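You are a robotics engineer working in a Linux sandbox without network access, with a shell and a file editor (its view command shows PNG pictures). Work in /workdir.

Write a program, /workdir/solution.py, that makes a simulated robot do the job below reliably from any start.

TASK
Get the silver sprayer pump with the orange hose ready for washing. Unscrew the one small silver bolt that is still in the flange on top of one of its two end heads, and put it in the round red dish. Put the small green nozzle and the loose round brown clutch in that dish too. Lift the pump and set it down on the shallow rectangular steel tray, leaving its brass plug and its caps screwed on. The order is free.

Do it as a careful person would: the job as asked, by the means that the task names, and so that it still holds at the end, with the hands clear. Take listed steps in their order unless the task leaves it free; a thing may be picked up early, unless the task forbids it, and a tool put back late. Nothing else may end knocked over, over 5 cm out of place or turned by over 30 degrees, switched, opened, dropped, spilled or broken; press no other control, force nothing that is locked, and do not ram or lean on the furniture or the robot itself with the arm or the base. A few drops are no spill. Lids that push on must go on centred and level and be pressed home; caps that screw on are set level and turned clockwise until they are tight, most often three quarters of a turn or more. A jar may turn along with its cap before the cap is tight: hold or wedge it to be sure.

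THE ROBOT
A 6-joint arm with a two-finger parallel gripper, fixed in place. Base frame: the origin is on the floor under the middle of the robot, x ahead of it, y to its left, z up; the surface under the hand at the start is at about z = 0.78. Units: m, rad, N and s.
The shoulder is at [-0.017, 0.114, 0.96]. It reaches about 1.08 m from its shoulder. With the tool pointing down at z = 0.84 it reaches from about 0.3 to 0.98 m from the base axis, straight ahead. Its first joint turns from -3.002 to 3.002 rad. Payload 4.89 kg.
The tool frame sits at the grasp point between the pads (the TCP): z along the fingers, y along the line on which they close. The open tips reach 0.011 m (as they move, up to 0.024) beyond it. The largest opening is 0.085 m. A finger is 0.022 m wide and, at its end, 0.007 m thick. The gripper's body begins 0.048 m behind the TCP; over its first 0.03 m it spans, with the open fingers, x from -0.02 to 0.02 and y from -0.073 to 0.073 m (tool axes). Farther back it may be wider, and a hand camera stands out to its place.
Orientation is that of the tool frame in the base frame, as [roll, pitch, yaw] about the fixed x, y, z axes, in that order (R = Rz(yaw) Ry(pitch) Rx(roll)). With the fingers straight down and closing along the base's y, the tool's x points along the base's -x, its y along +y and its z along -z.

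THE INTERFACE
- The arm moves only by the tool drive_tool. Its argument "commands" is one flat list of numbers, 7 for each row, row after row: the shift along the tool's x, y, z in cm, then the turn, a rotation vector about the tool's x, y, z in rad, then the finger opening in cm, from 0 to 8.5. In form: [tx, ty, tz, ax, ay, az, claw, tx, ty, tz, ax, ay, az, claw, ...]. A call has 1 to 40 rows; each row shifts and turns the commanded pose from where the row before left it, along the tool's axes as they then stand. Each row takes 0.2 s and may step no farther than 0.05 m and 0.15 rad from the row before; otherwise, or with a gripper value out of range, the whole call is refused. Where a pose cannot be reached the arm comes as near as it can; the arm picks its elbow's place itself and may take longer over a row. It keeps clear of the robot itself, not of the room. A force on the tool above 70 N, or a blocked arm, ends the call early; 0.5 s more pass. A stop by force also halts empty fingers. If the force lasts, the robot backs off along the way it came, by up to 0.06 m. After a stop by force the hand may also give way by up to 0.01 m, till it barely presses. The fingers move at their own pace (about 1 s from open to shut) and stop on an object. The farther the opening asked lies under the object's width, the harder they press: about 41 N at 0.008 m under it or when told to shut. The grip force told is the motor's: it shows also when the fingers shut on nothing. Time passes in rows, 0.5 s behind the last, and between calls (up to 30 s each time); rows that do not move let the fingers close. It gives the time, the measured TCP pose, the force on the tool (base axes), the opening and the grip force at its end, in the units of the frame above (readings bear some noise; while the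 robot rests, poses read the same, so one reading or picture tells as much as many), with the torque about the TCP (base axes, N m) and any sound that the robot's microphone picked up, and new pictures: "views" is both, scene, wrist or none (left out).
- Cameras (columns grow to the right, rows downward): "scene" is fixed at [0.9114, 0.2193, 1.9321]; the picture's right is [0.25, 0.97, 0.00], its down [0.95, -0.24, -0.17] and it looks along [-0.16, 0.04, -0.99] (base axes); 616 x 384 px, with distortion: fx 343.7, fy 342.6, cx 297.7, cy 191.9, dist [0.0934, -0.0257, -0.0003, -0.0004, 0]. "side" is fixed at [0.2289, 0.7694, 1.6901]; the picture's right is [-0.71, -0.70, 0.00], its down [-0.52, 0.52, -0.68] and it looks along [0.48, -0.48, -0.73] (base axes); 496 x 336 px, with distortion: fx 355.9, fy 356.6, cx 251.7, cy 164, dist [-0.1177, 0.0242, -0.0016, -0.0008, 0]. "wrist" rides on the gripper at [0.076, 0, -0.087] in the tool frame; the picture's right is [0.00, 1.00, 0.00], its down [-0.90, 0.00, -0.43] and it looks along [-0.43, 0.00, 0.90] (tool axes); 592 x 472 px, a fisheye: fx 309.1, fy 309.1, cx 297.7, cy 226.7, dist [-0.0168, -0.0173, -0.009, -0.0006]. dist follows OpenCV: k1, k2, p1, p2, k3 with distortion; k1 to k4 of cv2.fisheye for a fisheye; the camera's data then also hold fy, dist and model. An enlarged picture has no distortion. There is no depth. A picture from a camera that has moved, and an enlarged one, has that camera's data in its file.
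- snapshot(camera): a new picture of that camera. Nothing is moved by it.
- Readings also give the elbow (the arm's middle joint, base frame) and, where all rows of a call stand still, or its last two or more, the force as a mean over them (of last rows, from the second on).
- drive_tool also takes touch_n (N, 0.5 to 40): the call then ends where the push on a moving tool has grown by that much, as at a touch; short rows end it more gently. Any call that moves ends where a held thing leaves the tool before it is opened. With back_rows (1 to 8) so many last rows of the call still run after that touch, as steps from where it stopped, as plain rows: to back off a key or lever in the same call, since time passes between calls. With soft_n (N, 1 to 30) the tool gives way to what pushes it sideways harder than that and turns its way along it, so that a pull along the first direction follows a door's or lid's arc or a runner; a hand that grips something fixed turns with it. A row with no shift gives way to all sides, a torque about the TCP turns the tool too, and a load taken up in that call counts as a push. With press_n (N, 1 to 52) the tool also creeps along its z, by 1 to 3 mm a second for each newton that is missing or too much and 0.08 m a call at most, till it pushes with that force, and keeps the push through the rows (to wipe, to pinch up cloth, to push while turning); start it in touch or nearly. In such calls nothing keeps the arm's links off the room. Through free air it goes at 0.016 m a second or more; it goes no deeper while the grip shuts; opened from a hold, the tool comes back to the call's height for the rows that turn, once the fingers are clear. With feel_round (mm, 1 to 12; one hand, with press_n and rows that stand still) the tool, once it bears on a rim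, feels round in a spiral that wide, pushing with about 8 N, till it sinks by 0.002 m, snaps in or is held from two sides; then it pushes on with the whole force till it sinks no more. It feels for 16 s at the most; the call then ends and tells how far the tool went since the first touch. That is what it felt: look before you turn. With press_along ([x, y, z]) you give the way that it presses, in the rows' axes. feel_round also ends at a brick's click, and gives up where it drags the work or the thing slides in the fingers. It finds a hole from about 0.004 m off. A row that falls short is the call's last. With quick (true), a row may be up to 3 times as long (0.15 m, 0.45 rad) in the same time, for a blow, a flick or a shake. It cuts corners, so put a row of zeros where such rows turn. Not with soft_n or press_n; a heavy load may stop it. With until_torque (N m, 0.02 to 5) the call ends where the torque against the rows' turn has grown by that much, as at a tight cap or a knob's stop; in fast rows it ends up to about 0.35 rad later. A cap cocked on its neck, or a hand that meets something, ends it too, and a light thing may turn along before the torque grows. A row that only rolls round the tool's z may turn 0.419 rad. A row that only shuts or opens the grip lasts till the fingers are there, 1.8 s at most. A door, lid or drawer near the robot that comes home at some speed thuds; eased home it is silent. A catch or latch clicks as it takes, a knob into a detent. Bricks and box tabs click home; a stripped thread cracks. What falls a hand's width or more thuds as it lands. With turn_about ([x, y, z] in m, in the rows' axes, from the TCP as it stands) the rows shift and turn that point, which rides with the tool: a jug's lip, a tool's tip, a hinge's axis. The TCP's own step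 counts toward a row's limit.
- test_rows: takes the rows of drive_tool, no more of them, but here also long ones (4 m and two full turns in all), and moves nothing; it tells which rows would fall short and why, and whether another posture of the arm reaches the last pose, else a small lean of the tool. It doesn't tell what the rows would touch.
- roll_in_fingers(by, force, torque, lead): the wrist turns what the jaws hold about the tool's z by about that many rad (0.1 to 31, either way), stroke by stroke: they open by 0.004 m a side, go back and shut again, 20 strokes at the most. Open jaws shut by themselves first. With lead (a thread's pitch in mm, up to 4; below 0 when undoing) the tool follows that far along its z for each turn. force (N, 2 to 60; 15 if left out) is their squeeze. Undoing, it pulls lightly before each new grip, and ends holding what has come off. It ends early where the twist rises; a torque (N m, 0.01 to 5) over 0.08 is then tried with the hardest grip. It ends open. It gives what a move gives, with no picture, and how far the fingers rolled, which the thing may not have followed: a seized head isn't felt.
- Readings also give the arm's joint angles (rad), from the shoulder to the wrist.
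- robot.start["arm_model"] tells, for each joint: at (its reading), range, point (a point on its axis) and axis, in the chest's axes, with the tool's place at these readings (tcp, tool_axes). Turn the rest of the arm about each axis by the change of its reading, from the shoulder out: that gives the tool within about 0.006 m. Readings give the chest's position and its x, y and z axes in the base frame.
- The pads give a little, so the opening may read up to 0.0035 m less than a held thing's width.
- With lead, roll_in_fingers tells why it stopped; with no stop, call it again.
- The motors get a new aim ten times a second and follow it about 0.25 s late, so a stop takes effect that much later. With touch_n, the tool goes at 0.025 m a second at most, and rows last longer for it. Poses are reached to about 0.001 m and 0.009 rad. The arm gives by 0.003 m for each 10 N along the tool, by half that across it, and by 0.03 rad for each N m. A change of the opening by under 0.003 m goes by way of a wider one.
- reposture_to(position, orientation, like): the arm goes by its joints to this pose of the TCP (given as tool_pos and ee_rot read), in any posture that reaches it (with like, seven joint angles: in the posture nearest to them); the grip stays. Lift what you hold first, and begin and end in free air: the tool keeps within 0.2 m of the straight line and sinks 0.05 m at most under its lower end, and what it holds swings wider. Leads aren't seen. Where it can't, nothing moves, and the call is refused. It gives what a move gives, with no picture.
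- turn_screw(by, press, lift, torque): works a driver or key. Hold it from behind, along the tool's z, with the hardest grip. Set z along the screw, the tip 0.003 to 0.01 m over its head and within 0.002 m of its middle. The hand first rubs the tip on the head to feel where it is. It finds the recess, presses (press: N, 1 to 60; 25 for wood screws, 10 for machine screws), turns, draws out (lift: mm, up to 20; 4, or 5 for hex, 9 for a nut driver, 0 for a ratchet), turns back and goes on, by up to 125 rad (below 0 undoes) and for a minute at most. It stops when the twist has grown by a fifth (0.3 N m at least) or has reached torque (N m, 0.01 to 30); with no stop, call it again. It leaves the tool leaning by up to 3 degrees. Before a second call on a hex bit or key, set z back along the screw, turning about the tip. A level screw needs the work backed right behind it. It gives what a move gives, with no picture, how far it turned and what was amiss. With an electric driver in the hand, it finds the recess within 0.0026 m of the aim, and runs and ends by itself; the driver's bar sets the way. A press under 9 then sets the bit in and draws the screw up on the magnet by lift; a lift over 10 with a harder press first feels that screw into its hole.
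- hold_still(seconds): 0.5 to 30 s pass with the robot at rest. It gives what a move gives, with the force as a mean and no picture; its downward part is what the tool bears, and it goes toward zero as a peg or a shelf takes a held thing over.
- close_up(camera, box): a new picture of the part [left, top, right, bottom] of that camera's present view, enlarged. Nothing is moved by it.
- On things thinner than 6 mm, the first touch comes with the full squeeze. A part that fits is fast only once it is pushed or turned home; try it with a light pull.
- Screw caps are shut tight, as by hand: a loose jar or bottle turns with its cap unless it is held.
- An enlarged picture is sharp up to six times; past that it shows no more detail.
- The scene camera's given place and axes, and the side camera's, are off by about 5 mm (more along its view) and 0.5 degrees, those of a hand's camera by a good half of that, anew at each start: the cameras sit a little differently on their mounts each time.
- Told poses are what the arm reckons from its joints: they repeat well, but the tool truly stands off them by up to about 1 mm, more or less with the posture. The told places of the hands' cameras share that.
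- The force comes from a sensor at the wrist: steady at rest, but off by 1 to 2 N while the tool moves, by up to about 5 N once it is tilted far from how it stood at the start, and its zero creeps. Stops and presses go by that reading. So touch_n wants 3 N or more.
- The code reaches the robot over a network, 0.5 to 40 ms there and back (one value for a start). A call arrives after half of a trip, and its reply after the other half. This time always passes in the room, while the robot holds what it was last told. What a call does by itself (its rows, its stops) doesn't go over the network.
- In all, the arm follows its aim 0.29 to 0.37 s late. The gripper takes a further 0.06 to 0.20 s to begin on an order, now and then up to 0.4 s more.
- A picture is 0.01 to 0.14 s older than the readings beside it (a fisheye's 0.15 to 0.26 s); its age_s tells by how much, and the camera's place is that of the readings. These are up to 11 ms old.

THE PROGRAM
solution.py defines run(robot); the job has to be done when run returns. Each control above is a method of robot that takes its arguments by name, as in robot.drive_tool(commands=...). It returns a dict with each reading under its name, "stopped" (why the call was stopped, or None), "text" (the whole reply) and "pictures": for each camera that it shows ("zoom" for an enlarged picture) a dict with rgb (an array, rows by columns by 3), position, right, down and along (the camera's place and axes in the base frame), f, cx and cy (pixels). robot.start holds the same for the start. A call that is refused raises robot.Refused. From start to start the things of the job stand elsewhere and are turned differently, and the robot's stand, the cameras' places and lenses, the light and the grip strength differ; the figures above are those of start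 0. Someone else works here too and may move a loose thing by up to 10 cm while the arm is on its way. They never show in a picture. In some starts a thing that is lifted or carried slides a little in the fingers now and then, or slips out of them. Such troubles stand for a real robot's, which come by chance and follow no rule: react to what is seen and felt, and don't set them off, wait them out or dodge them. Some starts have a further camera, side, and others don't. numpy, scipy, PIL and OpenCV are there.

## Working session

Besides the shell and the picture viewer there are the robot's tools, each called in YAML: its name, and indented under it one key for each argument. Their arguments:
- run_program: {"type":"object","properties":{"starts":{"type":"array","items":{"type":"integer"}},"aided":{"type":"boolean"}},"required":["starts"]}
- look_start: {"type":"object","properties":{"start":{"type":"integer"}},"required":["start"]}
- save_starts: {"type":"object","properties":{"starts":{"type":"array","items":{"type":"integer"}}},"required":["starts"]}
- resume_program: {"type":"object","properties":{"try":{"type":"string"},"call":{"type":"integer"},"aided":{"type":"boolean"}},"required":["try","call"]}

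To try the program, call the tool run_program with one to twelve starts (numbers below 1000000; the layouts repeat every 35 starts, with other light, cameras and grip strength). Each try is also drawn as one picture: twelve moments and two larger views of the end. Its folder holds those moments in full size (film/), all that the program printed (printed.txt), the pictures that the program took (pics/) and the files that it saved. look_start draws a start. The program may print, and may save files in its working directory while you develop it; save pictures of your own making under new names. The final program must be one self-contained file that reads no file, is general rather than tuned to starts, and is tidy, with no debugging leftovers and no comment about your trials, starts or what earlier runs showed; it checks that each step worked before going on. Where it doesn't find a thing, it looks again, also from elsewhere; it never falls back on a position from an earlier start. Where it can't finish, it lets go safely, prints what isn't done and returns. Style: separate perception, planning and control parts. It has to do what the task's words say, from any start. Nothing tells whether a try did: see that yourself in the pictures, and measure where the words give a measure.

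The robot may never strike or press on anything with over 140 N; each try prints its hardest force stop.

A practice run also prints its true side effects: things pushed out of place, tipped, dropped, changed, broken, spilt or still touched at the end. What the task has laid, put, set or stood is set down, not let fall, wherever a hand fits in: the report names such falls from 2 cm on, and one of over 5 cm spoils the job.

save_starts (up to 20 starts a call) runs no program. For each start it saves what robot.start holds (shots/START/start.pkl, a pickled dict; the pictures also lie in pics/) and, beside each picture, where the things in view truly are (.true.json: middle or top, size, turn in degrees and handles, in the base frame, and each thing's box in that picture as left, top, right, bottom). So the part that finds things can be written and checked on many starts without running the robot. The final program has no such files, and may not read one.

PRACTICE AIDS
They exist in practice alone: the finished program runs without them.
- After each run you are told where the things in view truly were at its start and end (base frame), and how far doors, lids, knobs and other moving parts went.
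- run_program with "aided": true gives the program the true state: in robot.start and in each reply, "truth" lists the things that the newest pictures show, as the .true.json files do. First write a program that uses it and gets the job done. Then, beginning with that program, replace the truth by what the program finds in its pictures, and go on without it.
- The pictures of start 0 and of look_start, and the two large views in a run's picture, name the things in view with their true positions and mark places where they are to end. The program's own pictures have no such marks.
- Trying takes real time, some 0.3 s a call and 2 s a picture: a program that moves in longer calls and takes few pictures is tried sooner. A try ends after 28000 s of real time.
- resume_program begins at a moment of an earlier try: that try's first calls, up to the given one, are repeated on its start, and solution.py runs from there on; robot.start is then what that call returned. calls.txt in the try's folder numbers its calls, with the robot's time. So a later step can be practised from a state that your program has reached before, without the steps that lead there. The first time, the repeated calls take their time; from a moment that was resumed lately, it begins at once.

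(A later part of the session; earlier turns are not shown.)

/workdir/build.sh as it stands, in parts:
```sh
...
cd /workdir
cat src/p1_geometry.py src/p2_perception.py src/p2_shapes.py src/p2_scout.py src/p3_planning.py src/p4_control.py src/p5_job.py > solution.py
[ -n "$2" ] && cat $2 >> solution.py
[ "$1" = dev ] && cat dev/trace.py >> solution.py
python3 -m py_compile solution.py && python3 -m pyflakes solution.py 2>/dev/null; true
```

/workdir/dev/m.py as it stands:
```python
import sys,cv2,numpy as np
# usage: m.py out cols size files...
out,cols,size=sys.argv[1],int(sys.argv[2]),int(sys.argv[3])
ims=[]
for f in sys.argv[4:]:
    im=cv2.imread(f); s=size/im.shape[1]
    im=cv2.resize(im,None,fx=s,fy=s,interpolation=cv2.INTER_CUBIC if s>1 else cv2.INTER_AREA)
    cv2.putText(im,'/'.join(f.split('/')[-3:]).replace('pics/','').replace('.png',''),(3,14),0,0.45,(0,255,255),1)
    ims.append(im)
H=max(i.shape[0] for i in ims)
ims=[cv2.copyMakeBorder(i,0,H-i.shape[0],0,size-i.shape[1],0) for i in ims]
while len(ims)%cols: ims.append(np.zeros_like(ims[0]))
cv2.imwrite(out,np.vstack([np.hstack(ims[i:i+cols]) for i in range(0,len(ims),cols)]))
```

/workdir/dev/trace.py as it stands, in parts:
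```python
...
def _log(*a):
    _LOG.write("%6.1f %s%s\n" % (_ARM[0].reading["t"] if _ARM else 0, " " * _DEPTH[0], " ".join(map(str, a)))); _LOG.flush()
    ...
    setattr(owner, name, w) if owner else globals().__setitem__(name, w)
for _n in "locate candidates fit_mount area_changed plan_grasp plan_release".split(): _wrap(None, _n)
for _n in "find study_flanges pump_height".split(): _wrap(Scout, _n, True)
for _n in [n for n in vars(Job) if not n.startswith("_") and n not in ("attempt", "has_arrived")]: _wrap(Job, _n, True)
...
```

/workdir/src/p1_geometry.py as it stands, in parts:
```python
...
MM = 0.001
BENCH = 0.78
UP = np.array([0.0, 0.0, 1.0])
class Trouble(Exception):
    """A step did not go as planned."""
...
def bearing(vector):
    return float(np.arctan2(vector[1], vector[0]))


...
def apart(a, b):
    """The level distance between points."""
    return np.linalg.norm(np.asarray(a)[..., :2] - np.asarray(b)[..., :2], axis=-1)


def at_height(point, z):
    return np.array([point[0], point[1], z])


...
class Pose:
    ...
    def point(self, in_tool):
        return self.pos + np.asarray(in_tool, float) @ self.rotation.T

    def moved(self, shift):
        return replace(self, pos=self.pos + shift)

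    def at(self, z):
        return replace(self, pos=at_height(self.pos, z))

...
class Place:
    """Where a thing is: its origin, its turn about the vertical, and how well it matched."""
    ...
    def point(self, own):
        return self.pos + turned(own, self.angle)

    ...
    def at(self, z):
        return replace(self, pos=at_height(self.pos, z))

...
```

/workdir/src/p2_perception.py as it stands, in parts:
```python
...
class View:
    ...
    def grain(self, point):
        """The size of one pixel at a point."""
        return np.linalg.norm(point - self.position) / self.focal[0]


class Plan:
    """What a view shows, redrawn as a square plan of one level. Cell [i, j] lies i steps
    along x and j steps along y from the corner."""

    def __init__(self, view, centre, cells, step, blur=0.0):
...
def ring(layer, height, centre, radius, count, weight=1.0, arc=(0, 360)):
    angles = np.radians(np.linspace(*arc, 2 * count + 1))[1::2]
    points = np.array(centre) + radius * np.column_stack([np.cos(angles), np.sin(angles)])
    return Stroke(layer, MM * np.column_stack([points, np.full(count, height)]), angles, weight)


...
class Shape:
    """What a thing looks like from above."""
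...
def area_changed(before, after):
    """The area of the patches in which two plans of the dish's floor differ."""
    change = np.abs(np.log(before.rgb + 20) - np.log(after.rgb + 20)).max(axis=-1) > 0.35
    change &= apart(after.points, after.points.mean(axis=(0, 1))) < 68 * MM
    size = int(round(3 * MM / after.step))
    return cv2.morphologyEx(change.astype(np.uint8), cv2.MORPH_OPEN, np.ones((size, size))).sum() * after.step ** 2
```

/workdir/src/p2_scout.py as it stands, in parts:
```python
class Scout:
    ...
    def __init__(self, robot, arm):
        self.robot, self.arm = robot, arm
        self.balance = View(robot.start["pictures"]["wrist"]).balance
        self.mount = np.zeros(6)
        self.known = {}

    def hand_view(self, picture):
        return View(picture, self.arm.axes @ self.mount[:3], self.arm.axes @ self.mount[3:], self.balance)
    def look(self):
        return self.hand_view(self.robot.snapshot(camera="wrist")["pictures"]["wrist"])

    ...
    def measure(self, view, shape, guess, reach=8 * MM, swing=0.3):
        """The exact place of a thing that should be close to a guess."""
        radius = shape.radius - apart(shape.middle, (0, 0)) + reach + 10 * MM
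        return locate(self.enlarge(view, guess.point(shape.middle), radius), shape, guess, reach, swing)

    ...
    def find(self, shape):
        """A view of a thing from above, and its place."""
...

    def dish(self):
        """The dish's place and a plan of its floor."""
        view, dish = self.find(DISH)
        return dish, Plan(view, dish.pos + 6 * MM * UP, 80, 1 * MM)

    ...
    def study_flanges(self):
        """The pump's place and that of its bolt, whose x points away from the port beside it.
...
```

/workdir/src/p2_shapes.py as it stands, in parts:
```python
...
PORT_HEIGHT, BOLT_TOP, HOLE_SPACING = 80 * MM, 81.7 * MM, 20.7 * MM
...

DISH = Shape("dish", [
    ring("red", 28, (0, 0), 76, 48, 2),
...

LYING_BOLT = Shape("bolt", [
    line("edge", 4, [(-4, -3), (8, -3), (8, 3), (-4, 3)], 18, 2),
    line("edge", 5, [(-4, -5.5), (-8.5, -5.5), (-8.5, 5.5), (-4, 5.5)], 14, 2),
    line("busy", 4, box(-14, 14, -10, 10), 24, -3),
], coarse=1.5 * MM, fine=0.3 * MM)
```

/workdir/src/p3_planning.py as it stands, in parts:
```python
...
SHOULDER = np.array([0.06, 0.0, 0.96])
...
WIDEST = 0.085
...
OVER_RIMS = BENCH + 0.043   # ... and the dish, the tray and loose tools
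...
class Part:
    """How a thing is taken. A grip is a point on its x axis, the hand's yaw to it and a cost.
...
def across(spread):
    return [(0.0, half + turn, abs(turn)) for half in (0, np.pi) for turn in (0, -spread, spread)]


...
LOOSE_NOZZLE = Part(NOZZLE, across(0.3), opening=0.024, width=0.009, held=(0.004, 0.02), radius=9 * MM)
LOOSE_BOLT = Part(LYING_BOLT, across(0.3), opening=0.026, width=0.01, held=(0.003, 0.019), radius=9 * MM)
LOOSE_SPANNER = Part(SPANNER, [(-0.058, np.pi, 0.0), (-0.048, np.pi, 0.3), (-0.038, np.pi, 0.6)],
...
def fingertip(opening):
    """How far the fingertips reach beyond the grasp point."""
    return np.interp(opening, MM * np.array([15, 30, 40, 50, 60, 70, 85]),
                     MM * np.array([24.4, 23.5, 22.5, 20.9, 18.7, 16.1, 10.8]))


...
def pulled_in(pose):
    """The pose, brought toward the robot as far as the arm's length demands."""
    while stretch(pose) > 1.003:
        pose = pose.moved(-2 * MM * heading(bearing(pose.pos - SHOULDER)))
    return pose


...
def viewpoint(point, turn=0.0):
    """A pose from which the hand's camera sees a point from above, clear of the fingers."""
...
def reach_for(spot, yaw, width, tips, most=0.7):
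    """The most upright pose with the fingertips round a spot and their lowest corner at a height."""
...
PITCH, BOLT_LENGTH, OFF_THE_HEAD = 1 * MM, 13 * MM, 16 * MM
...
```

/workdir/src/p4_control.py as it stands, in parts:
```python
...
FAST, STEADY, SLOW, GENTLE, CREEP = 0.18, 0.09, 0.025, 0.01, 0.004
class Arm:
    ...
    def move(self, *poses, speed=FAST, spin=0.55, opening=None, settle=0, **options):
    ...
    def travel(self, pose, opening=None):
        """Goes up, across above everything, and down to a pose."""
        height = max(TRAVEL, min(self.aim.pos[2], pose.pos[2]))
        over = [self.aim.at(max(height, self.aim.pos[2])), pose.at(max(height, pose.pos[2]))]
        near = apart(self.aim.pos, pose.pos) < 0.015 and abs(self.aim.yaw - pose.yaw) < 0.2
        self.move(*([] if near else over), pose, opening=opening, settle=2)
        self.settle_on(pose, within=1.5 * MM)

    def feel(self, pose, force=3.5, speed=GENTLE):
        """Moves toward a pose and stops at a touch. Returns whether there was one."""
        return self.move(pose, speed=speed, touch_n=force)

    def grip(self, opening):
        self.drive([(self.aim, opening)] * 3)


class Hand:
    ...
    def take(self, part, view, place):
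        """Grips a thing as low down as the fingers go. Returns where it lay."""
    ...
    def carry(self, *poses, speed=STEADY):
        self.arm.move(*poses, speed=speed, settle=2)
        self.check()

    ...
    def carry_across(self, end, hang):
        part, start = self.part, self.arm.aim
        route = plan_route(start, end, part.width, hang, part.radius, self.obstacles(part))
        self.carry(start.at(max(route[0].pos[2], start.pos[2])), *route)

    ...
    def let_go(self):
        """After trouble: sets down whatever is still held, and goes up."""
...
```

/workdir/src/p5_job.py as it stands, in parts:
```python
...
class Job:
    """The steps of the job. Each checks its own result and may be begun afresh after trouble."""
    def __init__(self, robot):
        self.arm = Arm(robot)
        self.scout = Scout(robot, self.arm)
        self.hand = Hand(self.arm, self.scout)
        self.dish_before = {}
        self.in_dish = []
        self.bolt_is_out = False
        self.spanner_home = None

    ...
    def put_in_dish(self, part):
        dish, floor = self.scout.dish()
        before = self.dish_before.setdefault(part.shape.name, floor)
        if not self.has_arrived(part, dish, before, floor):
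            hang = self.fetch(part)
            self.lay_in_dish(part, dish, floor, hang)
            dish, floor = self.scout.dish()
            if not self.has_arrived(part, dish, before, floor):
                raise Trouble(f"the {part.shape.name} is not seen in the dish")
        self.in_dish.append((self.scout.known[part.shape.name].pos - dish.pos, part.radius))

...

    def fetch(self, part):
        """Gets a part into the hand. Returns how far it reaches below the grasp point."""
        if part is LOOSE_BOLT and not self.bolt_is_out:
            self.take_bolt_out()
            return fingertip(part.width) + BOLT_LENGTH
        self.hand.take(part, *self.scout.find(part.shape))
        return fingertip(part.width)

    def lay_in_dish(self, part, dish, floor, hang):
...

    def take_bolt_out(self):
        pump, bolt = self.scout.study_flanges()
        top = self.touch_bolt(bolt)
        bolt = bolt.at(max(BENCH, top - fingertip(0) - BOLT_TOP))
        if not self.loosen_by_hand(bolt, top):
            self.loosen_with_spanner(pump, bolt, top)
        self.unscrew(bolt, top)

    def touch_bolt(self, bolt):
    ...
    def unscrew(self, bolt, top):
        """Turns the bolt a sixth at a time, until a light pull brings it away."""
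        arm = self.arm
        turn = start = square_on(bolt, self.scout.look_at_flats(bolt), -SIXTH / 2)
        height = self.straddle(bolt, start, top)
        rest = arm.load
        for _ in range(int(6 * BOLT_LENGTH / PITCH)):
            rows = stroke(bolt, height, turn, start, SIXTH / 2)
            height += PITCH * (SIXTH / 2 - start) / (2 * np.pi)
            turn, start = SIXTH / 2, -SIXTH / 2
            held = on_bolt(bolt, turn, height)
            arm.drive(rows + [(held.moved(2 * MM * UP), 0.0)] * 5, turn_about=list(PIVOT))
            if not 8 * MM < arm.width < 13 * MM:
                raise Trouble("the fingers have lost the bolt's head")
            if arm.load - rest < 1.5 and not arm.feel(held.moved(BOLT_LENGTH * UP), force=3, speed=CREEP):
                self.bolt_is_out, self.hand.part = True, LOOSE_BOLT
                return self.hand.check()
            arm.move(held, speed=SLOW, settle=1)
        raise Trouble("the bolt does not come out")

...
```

```bash
cd /workdir; python3 dev/m.py v/a.png 3 500 runs/027_start13/V009.jpg runs/027_start13/V011.jpg runs/027_start13/V012.jpg runs/027_start13/V014.jpg runs/027_start13/V015.jpg runs/027_start13/V016.jpg; grep -v locate runs/027_start13/log.txt | cut -c1-200 | sed -n 14,30p
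```

```text
  29.1 find -> [V9 P(992.6 -17.6 780.0 a0.0 s0.77)] 
  29.1 . #20 rows 8  -> [1019.9    4.8  850.9] F[-0.3 -1.3  1.6] Mz 0.04 w21.6 
  31.5 . #21 rows 9 touch -> [1020.     4.7  816.6] F[ 0.2 -1.3  1.6] Mz 0.04 w21.6 stopped in row 9: the force on the tool changed by as much as was asked; the commanded pos
  33.9 . #22 rows 1  -> [1019.9    4.8  817.5] F[ 0.1 -1.1  1.3] Mz 0.02 w21.6 
  34.8 . #23 rows 3  -> [1019.8    4.8  817.1] F[ 0.2 -1.6  1. ] Mz 0.05 w5.5 
  36.6 . #24 rows 3  -> [1019.9    4.6  861. ] F[ 0.5 -1.2  0.9] Mz 0.03 w5.5 
  37.8 . #25 rows 17  -> [853.5 243.4 861.1] F[-0.1  0.   0.4] Mz 0.00 w5.5 
  41.8 . #26 rows 3  -> [854.  242.8 861.2] F[ 0.  -0.3  0. ] Mz -0.02 w20.0 
  43.4 . #27 rows 12  -> [866.5 247.4 998.6] F[-0.1  0.2  0.2] Mz -0.01 w20.0 
  46.4 . #28 rows 2  -> [ 868.7  247.1 1000.7] F[ 0.1 -0.5  0.1] Mz -0.01 w20.0 
  47.4 . #32 rows 23  -> [ 842.9  250.7 1000.7] F[-0.1  0.3  0.1] Mz -0.01 w20.0 
  52.7 . #36 rows 27  -> [831.  247.8 864.8] F[ 0.  -0.1  0.6] Mz -0.01 w26.0 
  58.8 . #39 rows 3  -> [830.9 247.8 844.9] F[-0.4 -0.3 -0.4] Mz 0.01 w22.1 
  60.1 . #40 rows 9 touch -> [830.7 247.4 819.1] F[ 0.2 -0.8  0.3] Mz 0.00 w22.1 stopped in row 7: the force on the tool changed by as much as was asked; the commanded pos
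  62.1 . #41 rows 1  -> [830.7 247.5 820.2] F[-0.3  0.1 -0.5] Mz -0.01 w22.1 
  62.9 . #42 rows 3  -> [830.8 247.6 821.6] F[-0.4 -0.1  3.5] Mz -0.01 w0.0 
  64.5 . #43 rows 3  -> [830.8 247.5 830. ] F[-0.8 -0.3  0.2] Mz 0.00 w0.0 stopped in row 3: the held thing left the tool; the commanded pose is now the measured one
```

View /workdir/v/a.png

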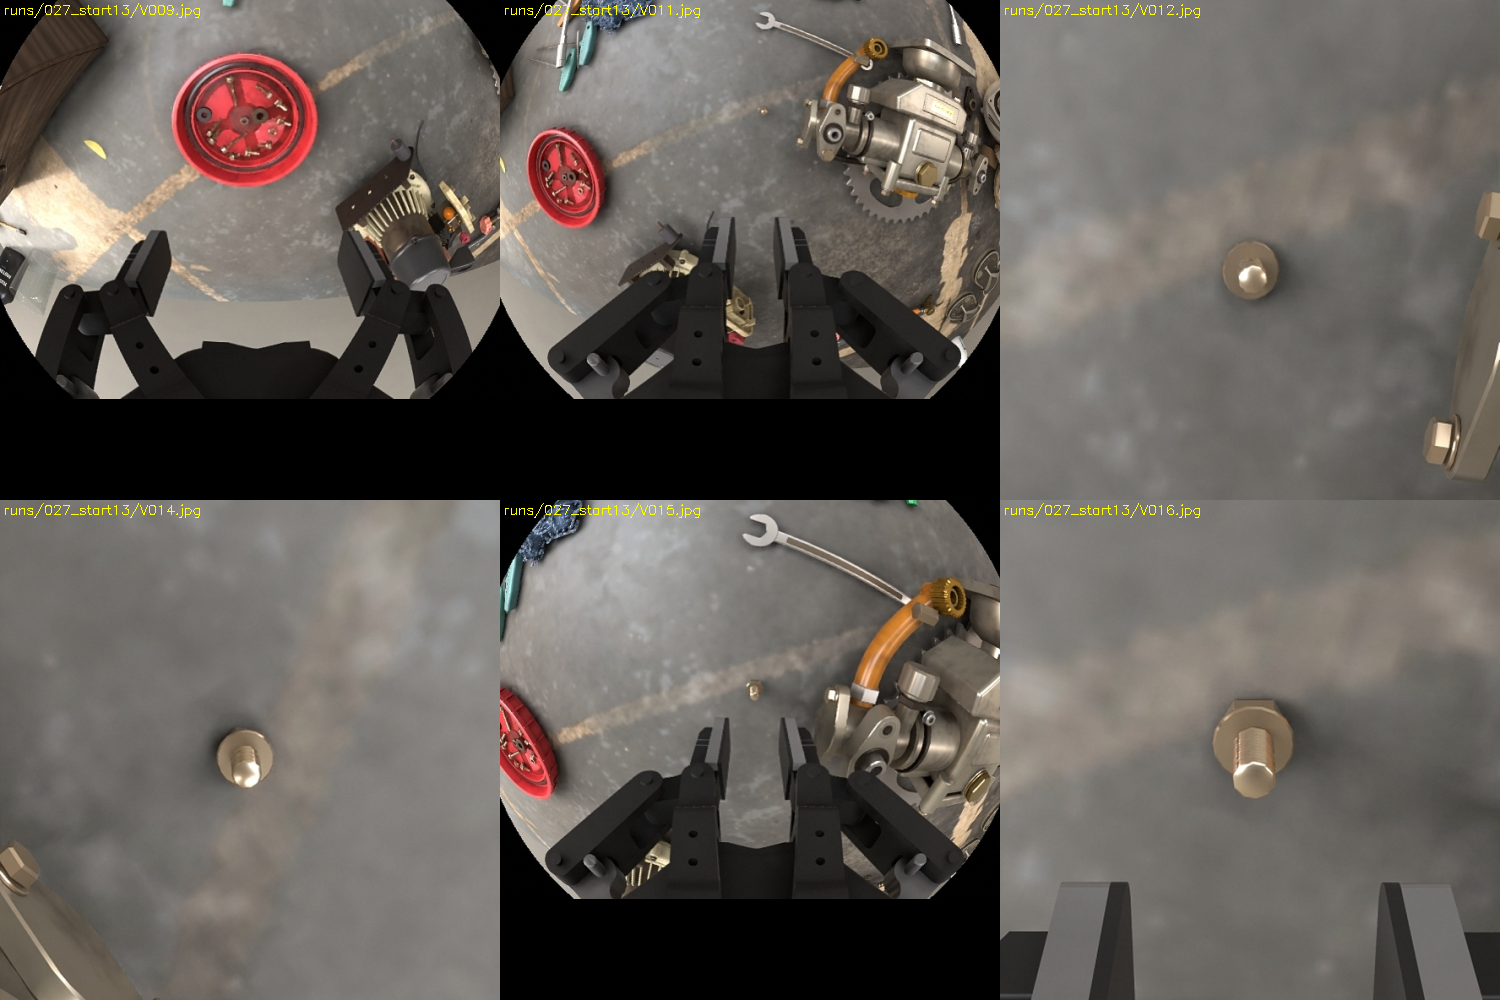

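```bash
cd /workdir; python3 - <<'E'
import re
def sub(f,a,b):
    s=open(f).read(); assert s.count(a)==1,(f,a,s.count(a)); open(f,'w').write(s.replace(a,b))
s=open('src/p2_perception.py').read()
s+='''

def newcomers(before, after, centre):
    """The middles of small patches that differ between two views from one pose, clearest first."""
    old, new = (Plan(view, centre + 5 * MM * UP, 220, 1 * MM) for view in (before, after))
    was, now, near = np.log(old.rgb + 20), np.log(new.rgb + 20), np.ones((3, 3))
    change = np.maximum(now - cv2.dilate(was, near), cv2.erode(was, near) - now).max(axis=-1) * (old.seen & new.seen)
    count, labels = cv2.connectedComponents((cv2.GaussianBlur(change.clip(0), (0, 0), 2) > 0.07).astype(np.uint8))
    patches = [labels == label for label in range(1, count)]
    patches = sorted((patch for patch in patches if 30 < patch.sum() < 900), key=lambda patch: -change[patch].sum())
    return [at_height(np.average(new.points[patch], axis=0, weights=change[patch].clip(0.01)), BENCH) for patch in patches]
'''
open('src/p2_perception.py','w').write(s)
s=open('src/p2_shapes.py').read()
s=s[:s.index('LYING_BOLT =')]+'''# A bolt that has fallen may lie or stand any way up, so it is only a small lump on plain ground.
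FALLEN_BOLT = Shape("bolt", [
    ring("busy", 5, (0, 0), 2.5, 8),
    ring("busy", 5, (0, 0), 5.5, 16, 2),
    ring("busy", 5, (0, 0), 12, 24, -1.5),
], coarse=1 * MM, fine=0.5 * MM, period=0.0, sure=0.2)
'''
open('src/p2_shapes.py','w').write(s)
sub('src/p3_planning.py','''LOOSE_BOLT = Part(LYING_BOLT, across(0.3), opening=0.026, width=0.01, held=(0.003, 0.019), radius=9 * MM)''',
'''LOOSE_BOLT = Part(FALLEN_BOLT, [(0.0, turn, 0.0) for turn in np.radians(range(0, 360, 15))],
                  opening=0.03, width=0.01, held=(0.003, 0.02), radius=9 * MM)''')
sub('src/p2_scout.py','''        self.known = {}
''','''        self.known = {}
        self.album = []
''')
sub('src/p2_scout.py','''    def dish(self):''','''    def memorise(self, start, end):
        """Takes pictures along a way, against which anything that falls there will show up."""
        self.album = []
        for part, turn in ((0, 0.0), (0.5, 0.0), (1, 0.0), (1, 2.3), (0.5, 2.3), (0, 2.3)):
            spot = at_height(start + part * (end - start), BENCH)
            self.arm.travel(viewpoint(spot, turn), WIDEST)
            self.album.append((spot, turn, self.look()))

    def find_fallen(self, shape, elsewhere):
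        """A view and the place of a small thing that is new since then, away from some spheres."""
        lost = self.known[shape.name].pos
        for spot, turn, before in sorted(self.album, key=lambda entry: apart(entry[0], lost) + 0.03 * entry[1]):
            self.arm.travel(viewpoint(spot, turn), WIDEST)
            view = self.look()
            for guess in newcomers(before, view, spot)[:4]:
                if apart(guess, lost) < 0.25 and all(view.passes(guess, centre) > radius for centre, radius in elsewhere):
                    place = self.measure(view, shape, Place(guess), 5 * MM)
                    if place.score >= shape.sure:
                        self.known[shape.name] = place
                        return view, place
        raise Trouble(f"the {shape.name} is nowhere to be seen")

    def dish(self):''')
sub('src/p2_perception.py','''        return np.linalg.norm(point - self.position) / self.focal[0]
''','''        return np.linalg.norm(point - self.position) / self.focal[0]

    def passes(self, target, point):
        """How far from a point, on its level, the line of sight to a target passes."""
        sight = target - self.position
        return apart(self.position + sight * (point[2] - self.position[2]) / sight[2], point)
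''')
sub('src/p5_job.py','''        if part is LOOSE_BOLT and not self.bolt_is_out:
            self.take_bolt_out()
            return fingertip(part.width) + BOLT_LENGTH
        self.hand.take(part, *self.scout.find(part.shape))
        return fingertip(part.width)
''','''        if part is not LOOSE_BOLT:
            self.hand.take(part, *self.scout.find(part.shape))
        elif self.empty_hole is None:
            self.take_bolt_out(dish)
            return fingertip(part.width) + BOLT_LENGTH
        else:
            elsewhere = [(self.empty_hole, 10 * MM), (dish.pos + DISH_RIM * UP, 76 * MM)]
            self.hand.take(part, *self.scout.find_fallen(part.shape, elsewhere))
        return fingertip(part.width)
''')
sub('src/p5_job.py','def fetch(self, part):','def fetch(self, part, dish):')
sub('src/p5_job.py','self.fetch(part)','self.fetch(part, dish)')
sub('src/p5_job.py','        self.bolt_is_out = False\n','        self.empty_hole = None\n')
sub('src/p5_job.py','def take_bolt_out(self):','def take_bolt_out(self, dish):')
sub('src/p5_job.py','        self.unscrew(bolt, top)\n','        self.scout.memorise(bolt.pos, dish.pos)\n        self.unscrew(bolt, top)\n')
sub('src/p5_job.py','self.bolt_is_out, self.hand.part = True, LOOSE_BOLT','self.empty_hole, self.hand.part = bolt.pos + BOLT_TOP * UP, LOOSE_BOLT')
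sub('src/p2_shapes.py','DISH = Shape(','DISH_RIM = 28 * MM\nDISH = Shape(')
sub('dev/trace.py','"locate candidates fit_mount','"newcomers locate candidates fit_mount')
sub('dev/trace.py','"find study_flanges pump_height"','"find find_fallen memorise study_flanges pump_height"')
E
cat > dev/x1.py <<'E'


def run(robot):
    import pickle
    job = Job(robot); arm, scout, hand = job.arm, job.scout, job.hand
    pump, bolt = scout.study_flanges()
    dish, floor = scout.dish()
    rng = np.random.default_rng(int(dish.pos[0] * 1e4))
    def truths():
        return [t for t in robot.snapshot(camera="wrist")["truth"] if t["name"] == "head bolt" and abs(t["centre"][2] - 0.853) > 0.005]
    T = sorted(truths(), key=lambda t: apart(t["centre"], SHOULDER))
    scout.memorise(bolt.pos, dish.pos)
    job.empty_hole = bolt.pos + BOLT_TOP * UP
    def from_dish():
        for k in range(8):
            t = T[k % len(T)]; c = np.array(t["centre"])
            pose = reach_for(c, bearing(c - dish.pos) + np.pi * (np.cos(bearing(c - dish.pos)) < 0) + rng.uniform(-0.3, 0.3), 0.01, 0.785)
            if not pose: continue
            try:
                arm.travel(pose.moved(0.04 * UP), 0.018); arm.feel(pose.moved(-3 * MM * UP), speed=SLOW); arm.move(arm.aim.moved(0.7 * MM * UP)); arm.grip(0.0)
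                arm.move(arm.aim.at(0.862), speed=STEADY)
                if 0.004 < arm.width < 0.013: hand.part = LOOSE_BOLT; return True
            except Trouble: pass
            arm.grip(0.018)
    if not from_dish(): return
    _log("HAVE BOLT")
    for k in range(6):
        u = rng.uniform(0.12, 0.8)
        spot = bolt.pos + u * (dish.pos - bolt.pos)
        end = reach_for(spot, bearing(spot) - 0.5, 0.01, OVER_RIMS)
        hand.carry_across(end, 0.024)
        arm.move(pulled_in(end.moved(0.04 * (dish.pos - bolt.pos) / apart(dish.pos, bolt.pos))), speed=STEADY, opening=0.03)
        hand.let_go()
        d2, f2 = scout.dish(); area_changed(floor, f2)
        for j in range(3):
            try:
                arm.travel(viewpoint(spot)); tt = [t for t in truths() if apart(t["centre"], dish.pos) > 0.06]
                _log("TRUTH", np.round(spot, 3), [(t["centre"], t["yaw"], t.get("tilt")) for t in tt])
                job.fetch(LOOSE_BOLT, dish); hand.carry(arm.aim.at(0.85)); _log("GOT IT", arm.width); break
            except Trouble as e:
                _log("FAILED", e); hand.let_go()
        else:
            return
E
./build.sh dev dev/x1.py
```

```text
(no output)
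```

run_program:
  starts: [13,20,5]
  aided: true

```text
start 13: the program ran to its end; ended at 127 s after 69 calls; force stops 0; side effects: none; picture: runs/028_start13/film.png
truly, at the start (base frame, m): green nozzle middle [0.644, 0.31, 0.784], turned -158.0 degrees; red tank lid middle [0.993, -0.018, 0.794], turned 167.0 degrees; sprayer pump middle [0.77, 0.425, 0.825], turned -82.0 degrees; steel parts tray middle [0.45, 0.18, 0.791], turned -90.0 degrees; loose clutch middle [0.646, 0.27, 0.785], turned -90.0 degrees; short T-spanner middle [0.544, 0.46, 0.786], turned 18.0 degrees; stripped engine middle [0.451, 0.647, 0.844], turned -90.0 degrees; clutch rotor middle [0.425, 0.625, 0.84], turned to -0.0 degrees (shut 0.0, open 360.0); clutch drum middle [0.693, 0.414, 0.825], turned to 0.0 degrees (shut 0.0, open 360.0); clutch rotor middle [0.661, 0.585, 0.846], turned to 0.0 degrees (shut 0.0, open 360.0); primer bulb middle [0.395, 0.687, 0.873], slid to -0.0 (shut 0.0, open 0.006); black-hooded engine middle [0.679, 0.636, 0.87], turned -90.0 degrees; choke lever middle [0.437, 0.721, 0.893], turned to 0.0 degrees (shut 0.0, open 60.0); grease cup middle [0.749, 0.517, 0.833], turned 98.0 degrees; grease cup middle [0.775, 0.331, 0.833], turned 98.0 degrees; valve cover middle [0.693, 0.543, 0.787], turned -70.0 degrees
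truly, at the end (base frame, m): green nozzle middle [0.644, 0.31, 0.784], turned -158.0 degrees; red tank lid middle [0.993, -0.018, 0.794], turned 167.0 degrees; sprayer pump middle [0.77, 0.425, 0.825], turned -82.0 degrees; steel parts tray middle [0.45, 0.18, 0.791], turned -90.0 degrees; loose clutch middle [0.646, 0.27, 0.785], turned -90.0 degrees; head bolt middle [1.037, -0.003, 0.789], turned 160.0 degrees; head bolt middle [1.03, 0.003, 0.789], turned -154.0 degrees; stubby screw middle [1.039, -0.032, 0.789], turned 18.0 degrees; long socket screw middle [1.02, -0.031, 0.788], turned 45.0 degrees; M6 nut middle [1.008, 0.015, 0.787], turned 178.0 degrees; thick rusty nut middle [0.993, -0.018, 0.787], turned 167.0 degrees; valve seat middle [0.986, 0.0, 0.789], turned 167.0 degrees; 14 mm hexagon screw middle [1.012, -0.053, 0.788], turned -149.0 degrees; head bolt middle [0.996, 0.03, 0.789], turned 141.0 degrees; 20 mm hexagon screw middle [1.0, -0.054, 0.788], turned 57.0 degrees; head bolt middle [0.976, 0.023, 0.789], turned 123.0 degrees
truly, parts that move: clutch rotor turns from 0 (shut) to 360 (open) degrees: -0 at the start, -0 to -0 on the way, -0 at the end; clutch drum turns from 0 (shut) to 360 (open) degrees: 0 at the start, 0 to 0 on the way, 0 at the end; clutch rotor turns from 0 (shut) to 360 (open) degrees: 0 at the start, 0 to 0 on the way, 0 at the end; primer bulb slides from 0 (shut) to 6 (open) mm: -0 at the start, -0 to -0 on the way, -0 at the end; choke lever turns from 0 (shut) to 60 (open) degrees: 0 at the start, 0 to 0 on the way, 0 at the end; clutch rotor turns from 0 (shut) to 360 (open) degrees: 0 at the start, 0 to 0 on the way, 0 at the end; starter handle slides from 0 (shut) to 450 (open) mm: -0 at the start, -0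 to -0 on the way, -0 at the end

start 20: the program ran to its end; ended at 198 s after 144 calls; force stops 0; side effects: none; picture: runs/028_start20/film.png
truly, at the start (base frame, m): green nozzle middle [0.644, 0.36, 0.784], turned -158.0 degrees; red tank lid middle [1.049, -0.021, 0.794], turned 0.0 degrees; sprayer pump middle [0.769, 0.475, 0.825], turned -82.0 degrees; steel parts tray middle [0.45, 0.23, 0.791], turned -90.0 degrees; loose clutch middle [0.646, 0.321, 0.785], turned -90.0 degrees; green screwdriver middle [0.755, -0.314, 0.941], turned -58.0 degrees; cleaning brush middle [0.806, -0.294, 0.94], turned 122.0 degrees; 19 mm plug spanner middle [0.834, -0.258, 0.945], turned -59.0 degrees; tool tray middle [0.831, -0.285, 0.942], turned -58.0 degrees; yellow screwdriver middle [0.888, -0.24, 0.943], turned -59.0 degrees; long T-spanner middle [0.702, -0.014, 0.796], turned 16.0 degrees; 24 mm spanner middle [0.48, -0.372, 0.787], turned -88.0 degrees; 12 mm spanner middle [0.868, -0.252, 0.938], turned -58.0 degrees; teal screwdriver middle [0.906, -0.227, 0.943], turned -57.0 degrees; 4.5 mm T-handle hex key middle [0.666, -0.032, 0.785], turned -80.0 degrees; small screwdriver middle [0.595, 0.049, 0.786], turned 162.0 degrees
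truly, at the end (base frame, m): green nozzle middle [0.644, 0.36, 0.784], turned -158.0 degrees; red tank lid middle [1.048, -0.023, 0.794], turned 0.0 degrees; sprayer pump middle [0.769, 0.475, 0.825], turned -82.0 degrees; steel parts tray middle [0.45, 0.23, 0.791], turned -90.0 degrees; loose clutch middle [0.646, 0.321, 0.785], turned -90.0 degrees; starter handle middle [1.104, 0.311, 0.929], slid to -0.0 (shut 0.0, open 0.45); primer bulb middle [1.07, 0.3, 0.873], slid to -0.0 (shut 0.0, open 0.006); head bolt middle [0.843, 0.363, 0.853], turned -82.0 degrees; choke lever middle [1.101, 0.343, 0.893], turned to 0.0 degrees (shut 0.0, open 60.0); stop wire middle [1.027, 0.282, 0.785]; brown engine middle [1.122, 0.265, 0.864], turned -90.0 degrees; head bolt middle [1.065, 0.067, 0.789], turned 43.0 degrees; 14 mm hexagon screw middle [1.022, 0.007, 0.788], turned 44.0 degrees; 3 mm T-handle hex key middle [0.822, -0.03, 0.787], turned -98.0 degrees; 20 mm hexagon screw middle [1.034, 0.01, 0.788], turned -110.0 degrees; steel pin middle [0.8, 0.034, 0.789], turned -172.0 degrees
truly, parts that move: clutch drum turns from 0 (shut) to 360 (open) degrees: 0 at the start, 0 to 0 on the way, 0 at the end; clutch rotor turns from 0 (shut) to 360 (open) degrees: 0 at the start, 0 to 0 on the way, 0 at the end; primer bulb slides from 0 (shut) to 6 (open) mm: -0 at the start, -0 to -0 on the way, -0 at the end; starter handle slides from 0 (shut) to 450 (open) mm: -0 at the start, -0 to -0 on the way, -0 at the end; choke lever turns from 0 (shut) to 60 (open) degrees: 0 at the start, 0 to 0 on the way, 0 at the end

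start 5: the program ran to its end; ended at 105 s after 74 calls; force stops 0; side effects: none; picture: runs/028_start5/film.png
truly, at the start (base frame, m): green nozzle middle [0.644, 0.41, 0.784], turned -158.0 degrees; red tank lid middle [1.038, 0.051, 0.794], turned -71.0 degrees; sprayer pump middle [0.77, 0.525, 0.825], turned -82.0 degrees; steel parts tray middle [0.45, 0.28, 0.791], turned -90.0 degrees; loose clutch middle [0.646, 0.37, 0.785], turned -90.0 degrees; short T-spanner middle [0.544, 0.56, 0.786], turned 18.0 degrees; clutch rotor middle [0.425, 0.725, 0.84], turned to -0.0 degrees (shut 0.0, open 360.0); clutch drum middle [0.693, 0.514, 0.825], turned to 0.0 degrees (shut 0.0, open 360.0); stripped engine middle [0.451, 0.747, 0.844], turned -90.0 degrees; 10 mm spanner middle [0.729, 0.382, 0.783], turned -92.0 degrees; primer bulb middle [0.395, 0.787, 0.873], slid to -0.0 (shut 0.0, open 0.006); grease cup middle [0.775, 0.431, 0.833], turned 98.0 degrees; clutch rotor middle [0.661, 0.685, 0.846], turned to 0.0 degrees (shut 0.0, open 360.0); small screwdriver middle [0.595, 0.099, 0.786], turned 162.0 degrees
truly, at the end (base frame, m): green nozzle middle [0.644, 0.41, 0.784], turned -158.0 degrees; red tank lid middle [1.038, 0.051, 0.794], turned -71.0 degrees; sprayer pump middle [0.77, 0.525, 0.825], turned -82.0 degrees; steel parts tray middle [0.45, 0.28, 0.791], turned -90.0 degrees; loose clutch middle [0.646, 0.37, 0.785], turned -90.0 degrees; teal screwdriver middle [0.906, -0.177, 0.943], turned -57.0 degrees; head bolt middle [0.997, 0.03, 0.789], turned -94.0 degrees; M6 nut middle [1.002, 0.047, 0.787], turned -61.0 degrees; head bolt middle [1.008, 0.086, 0.789], turned -104.0 degrees; valve seat middle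 [1.027, 0.036, 0.789], turned -71.0 degrees; head bolt middle [1.013, 0.013, 0.789], turned -115.0 degrees; thick rusty nut middle [1.038, 0.051, 0.787], turned -71.0 degrees; long socket screw middle [1.035, 0.08, 0.788], turned 167.0 degrees; stubby screw middle [1.025, 0.097, 0.789], turned 139.0 degrees; long M6 bolt middle [1.039, 0.009, 0.789], turned -82.0 degrees; 14 mm hexagon screw middle [1.058, 0.085, 0.788], turned -28.0 degrees
truly, parts that move: clutch rotor turns from 0 (shut) to 360 (open) degrees: -0 at the start, -0 to -0 on the way, -0 at the end; clutch drum turns from 0 (shut) to 360 (open) degrees: 0 at the start, 0 to 0 on the way, 0 at the end; primer bulb slides from 0 (shut) to 6 (open) mm: -0 at the start, -0 to -0 on the way, -0 at the end; clutch rotor turns from 0 (shut) to 360 (open) degrees: 0 at the start, 0 to 0 on the way, 0 at the end; clutch rotor turns from 0 (shut) to 360 (open) degrees: 0 at the start, 0 to 0 on the way, 0 at the end; starter handle slides from 0 (shut) to 450 (open) mm: -0 at the start, -0 to -0 on the way, -0 at the end; choke lever turns from 0 (shut) to 60 (open) degrees: 0 at the start, 0 to 0 on the way, 0 at the end
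```

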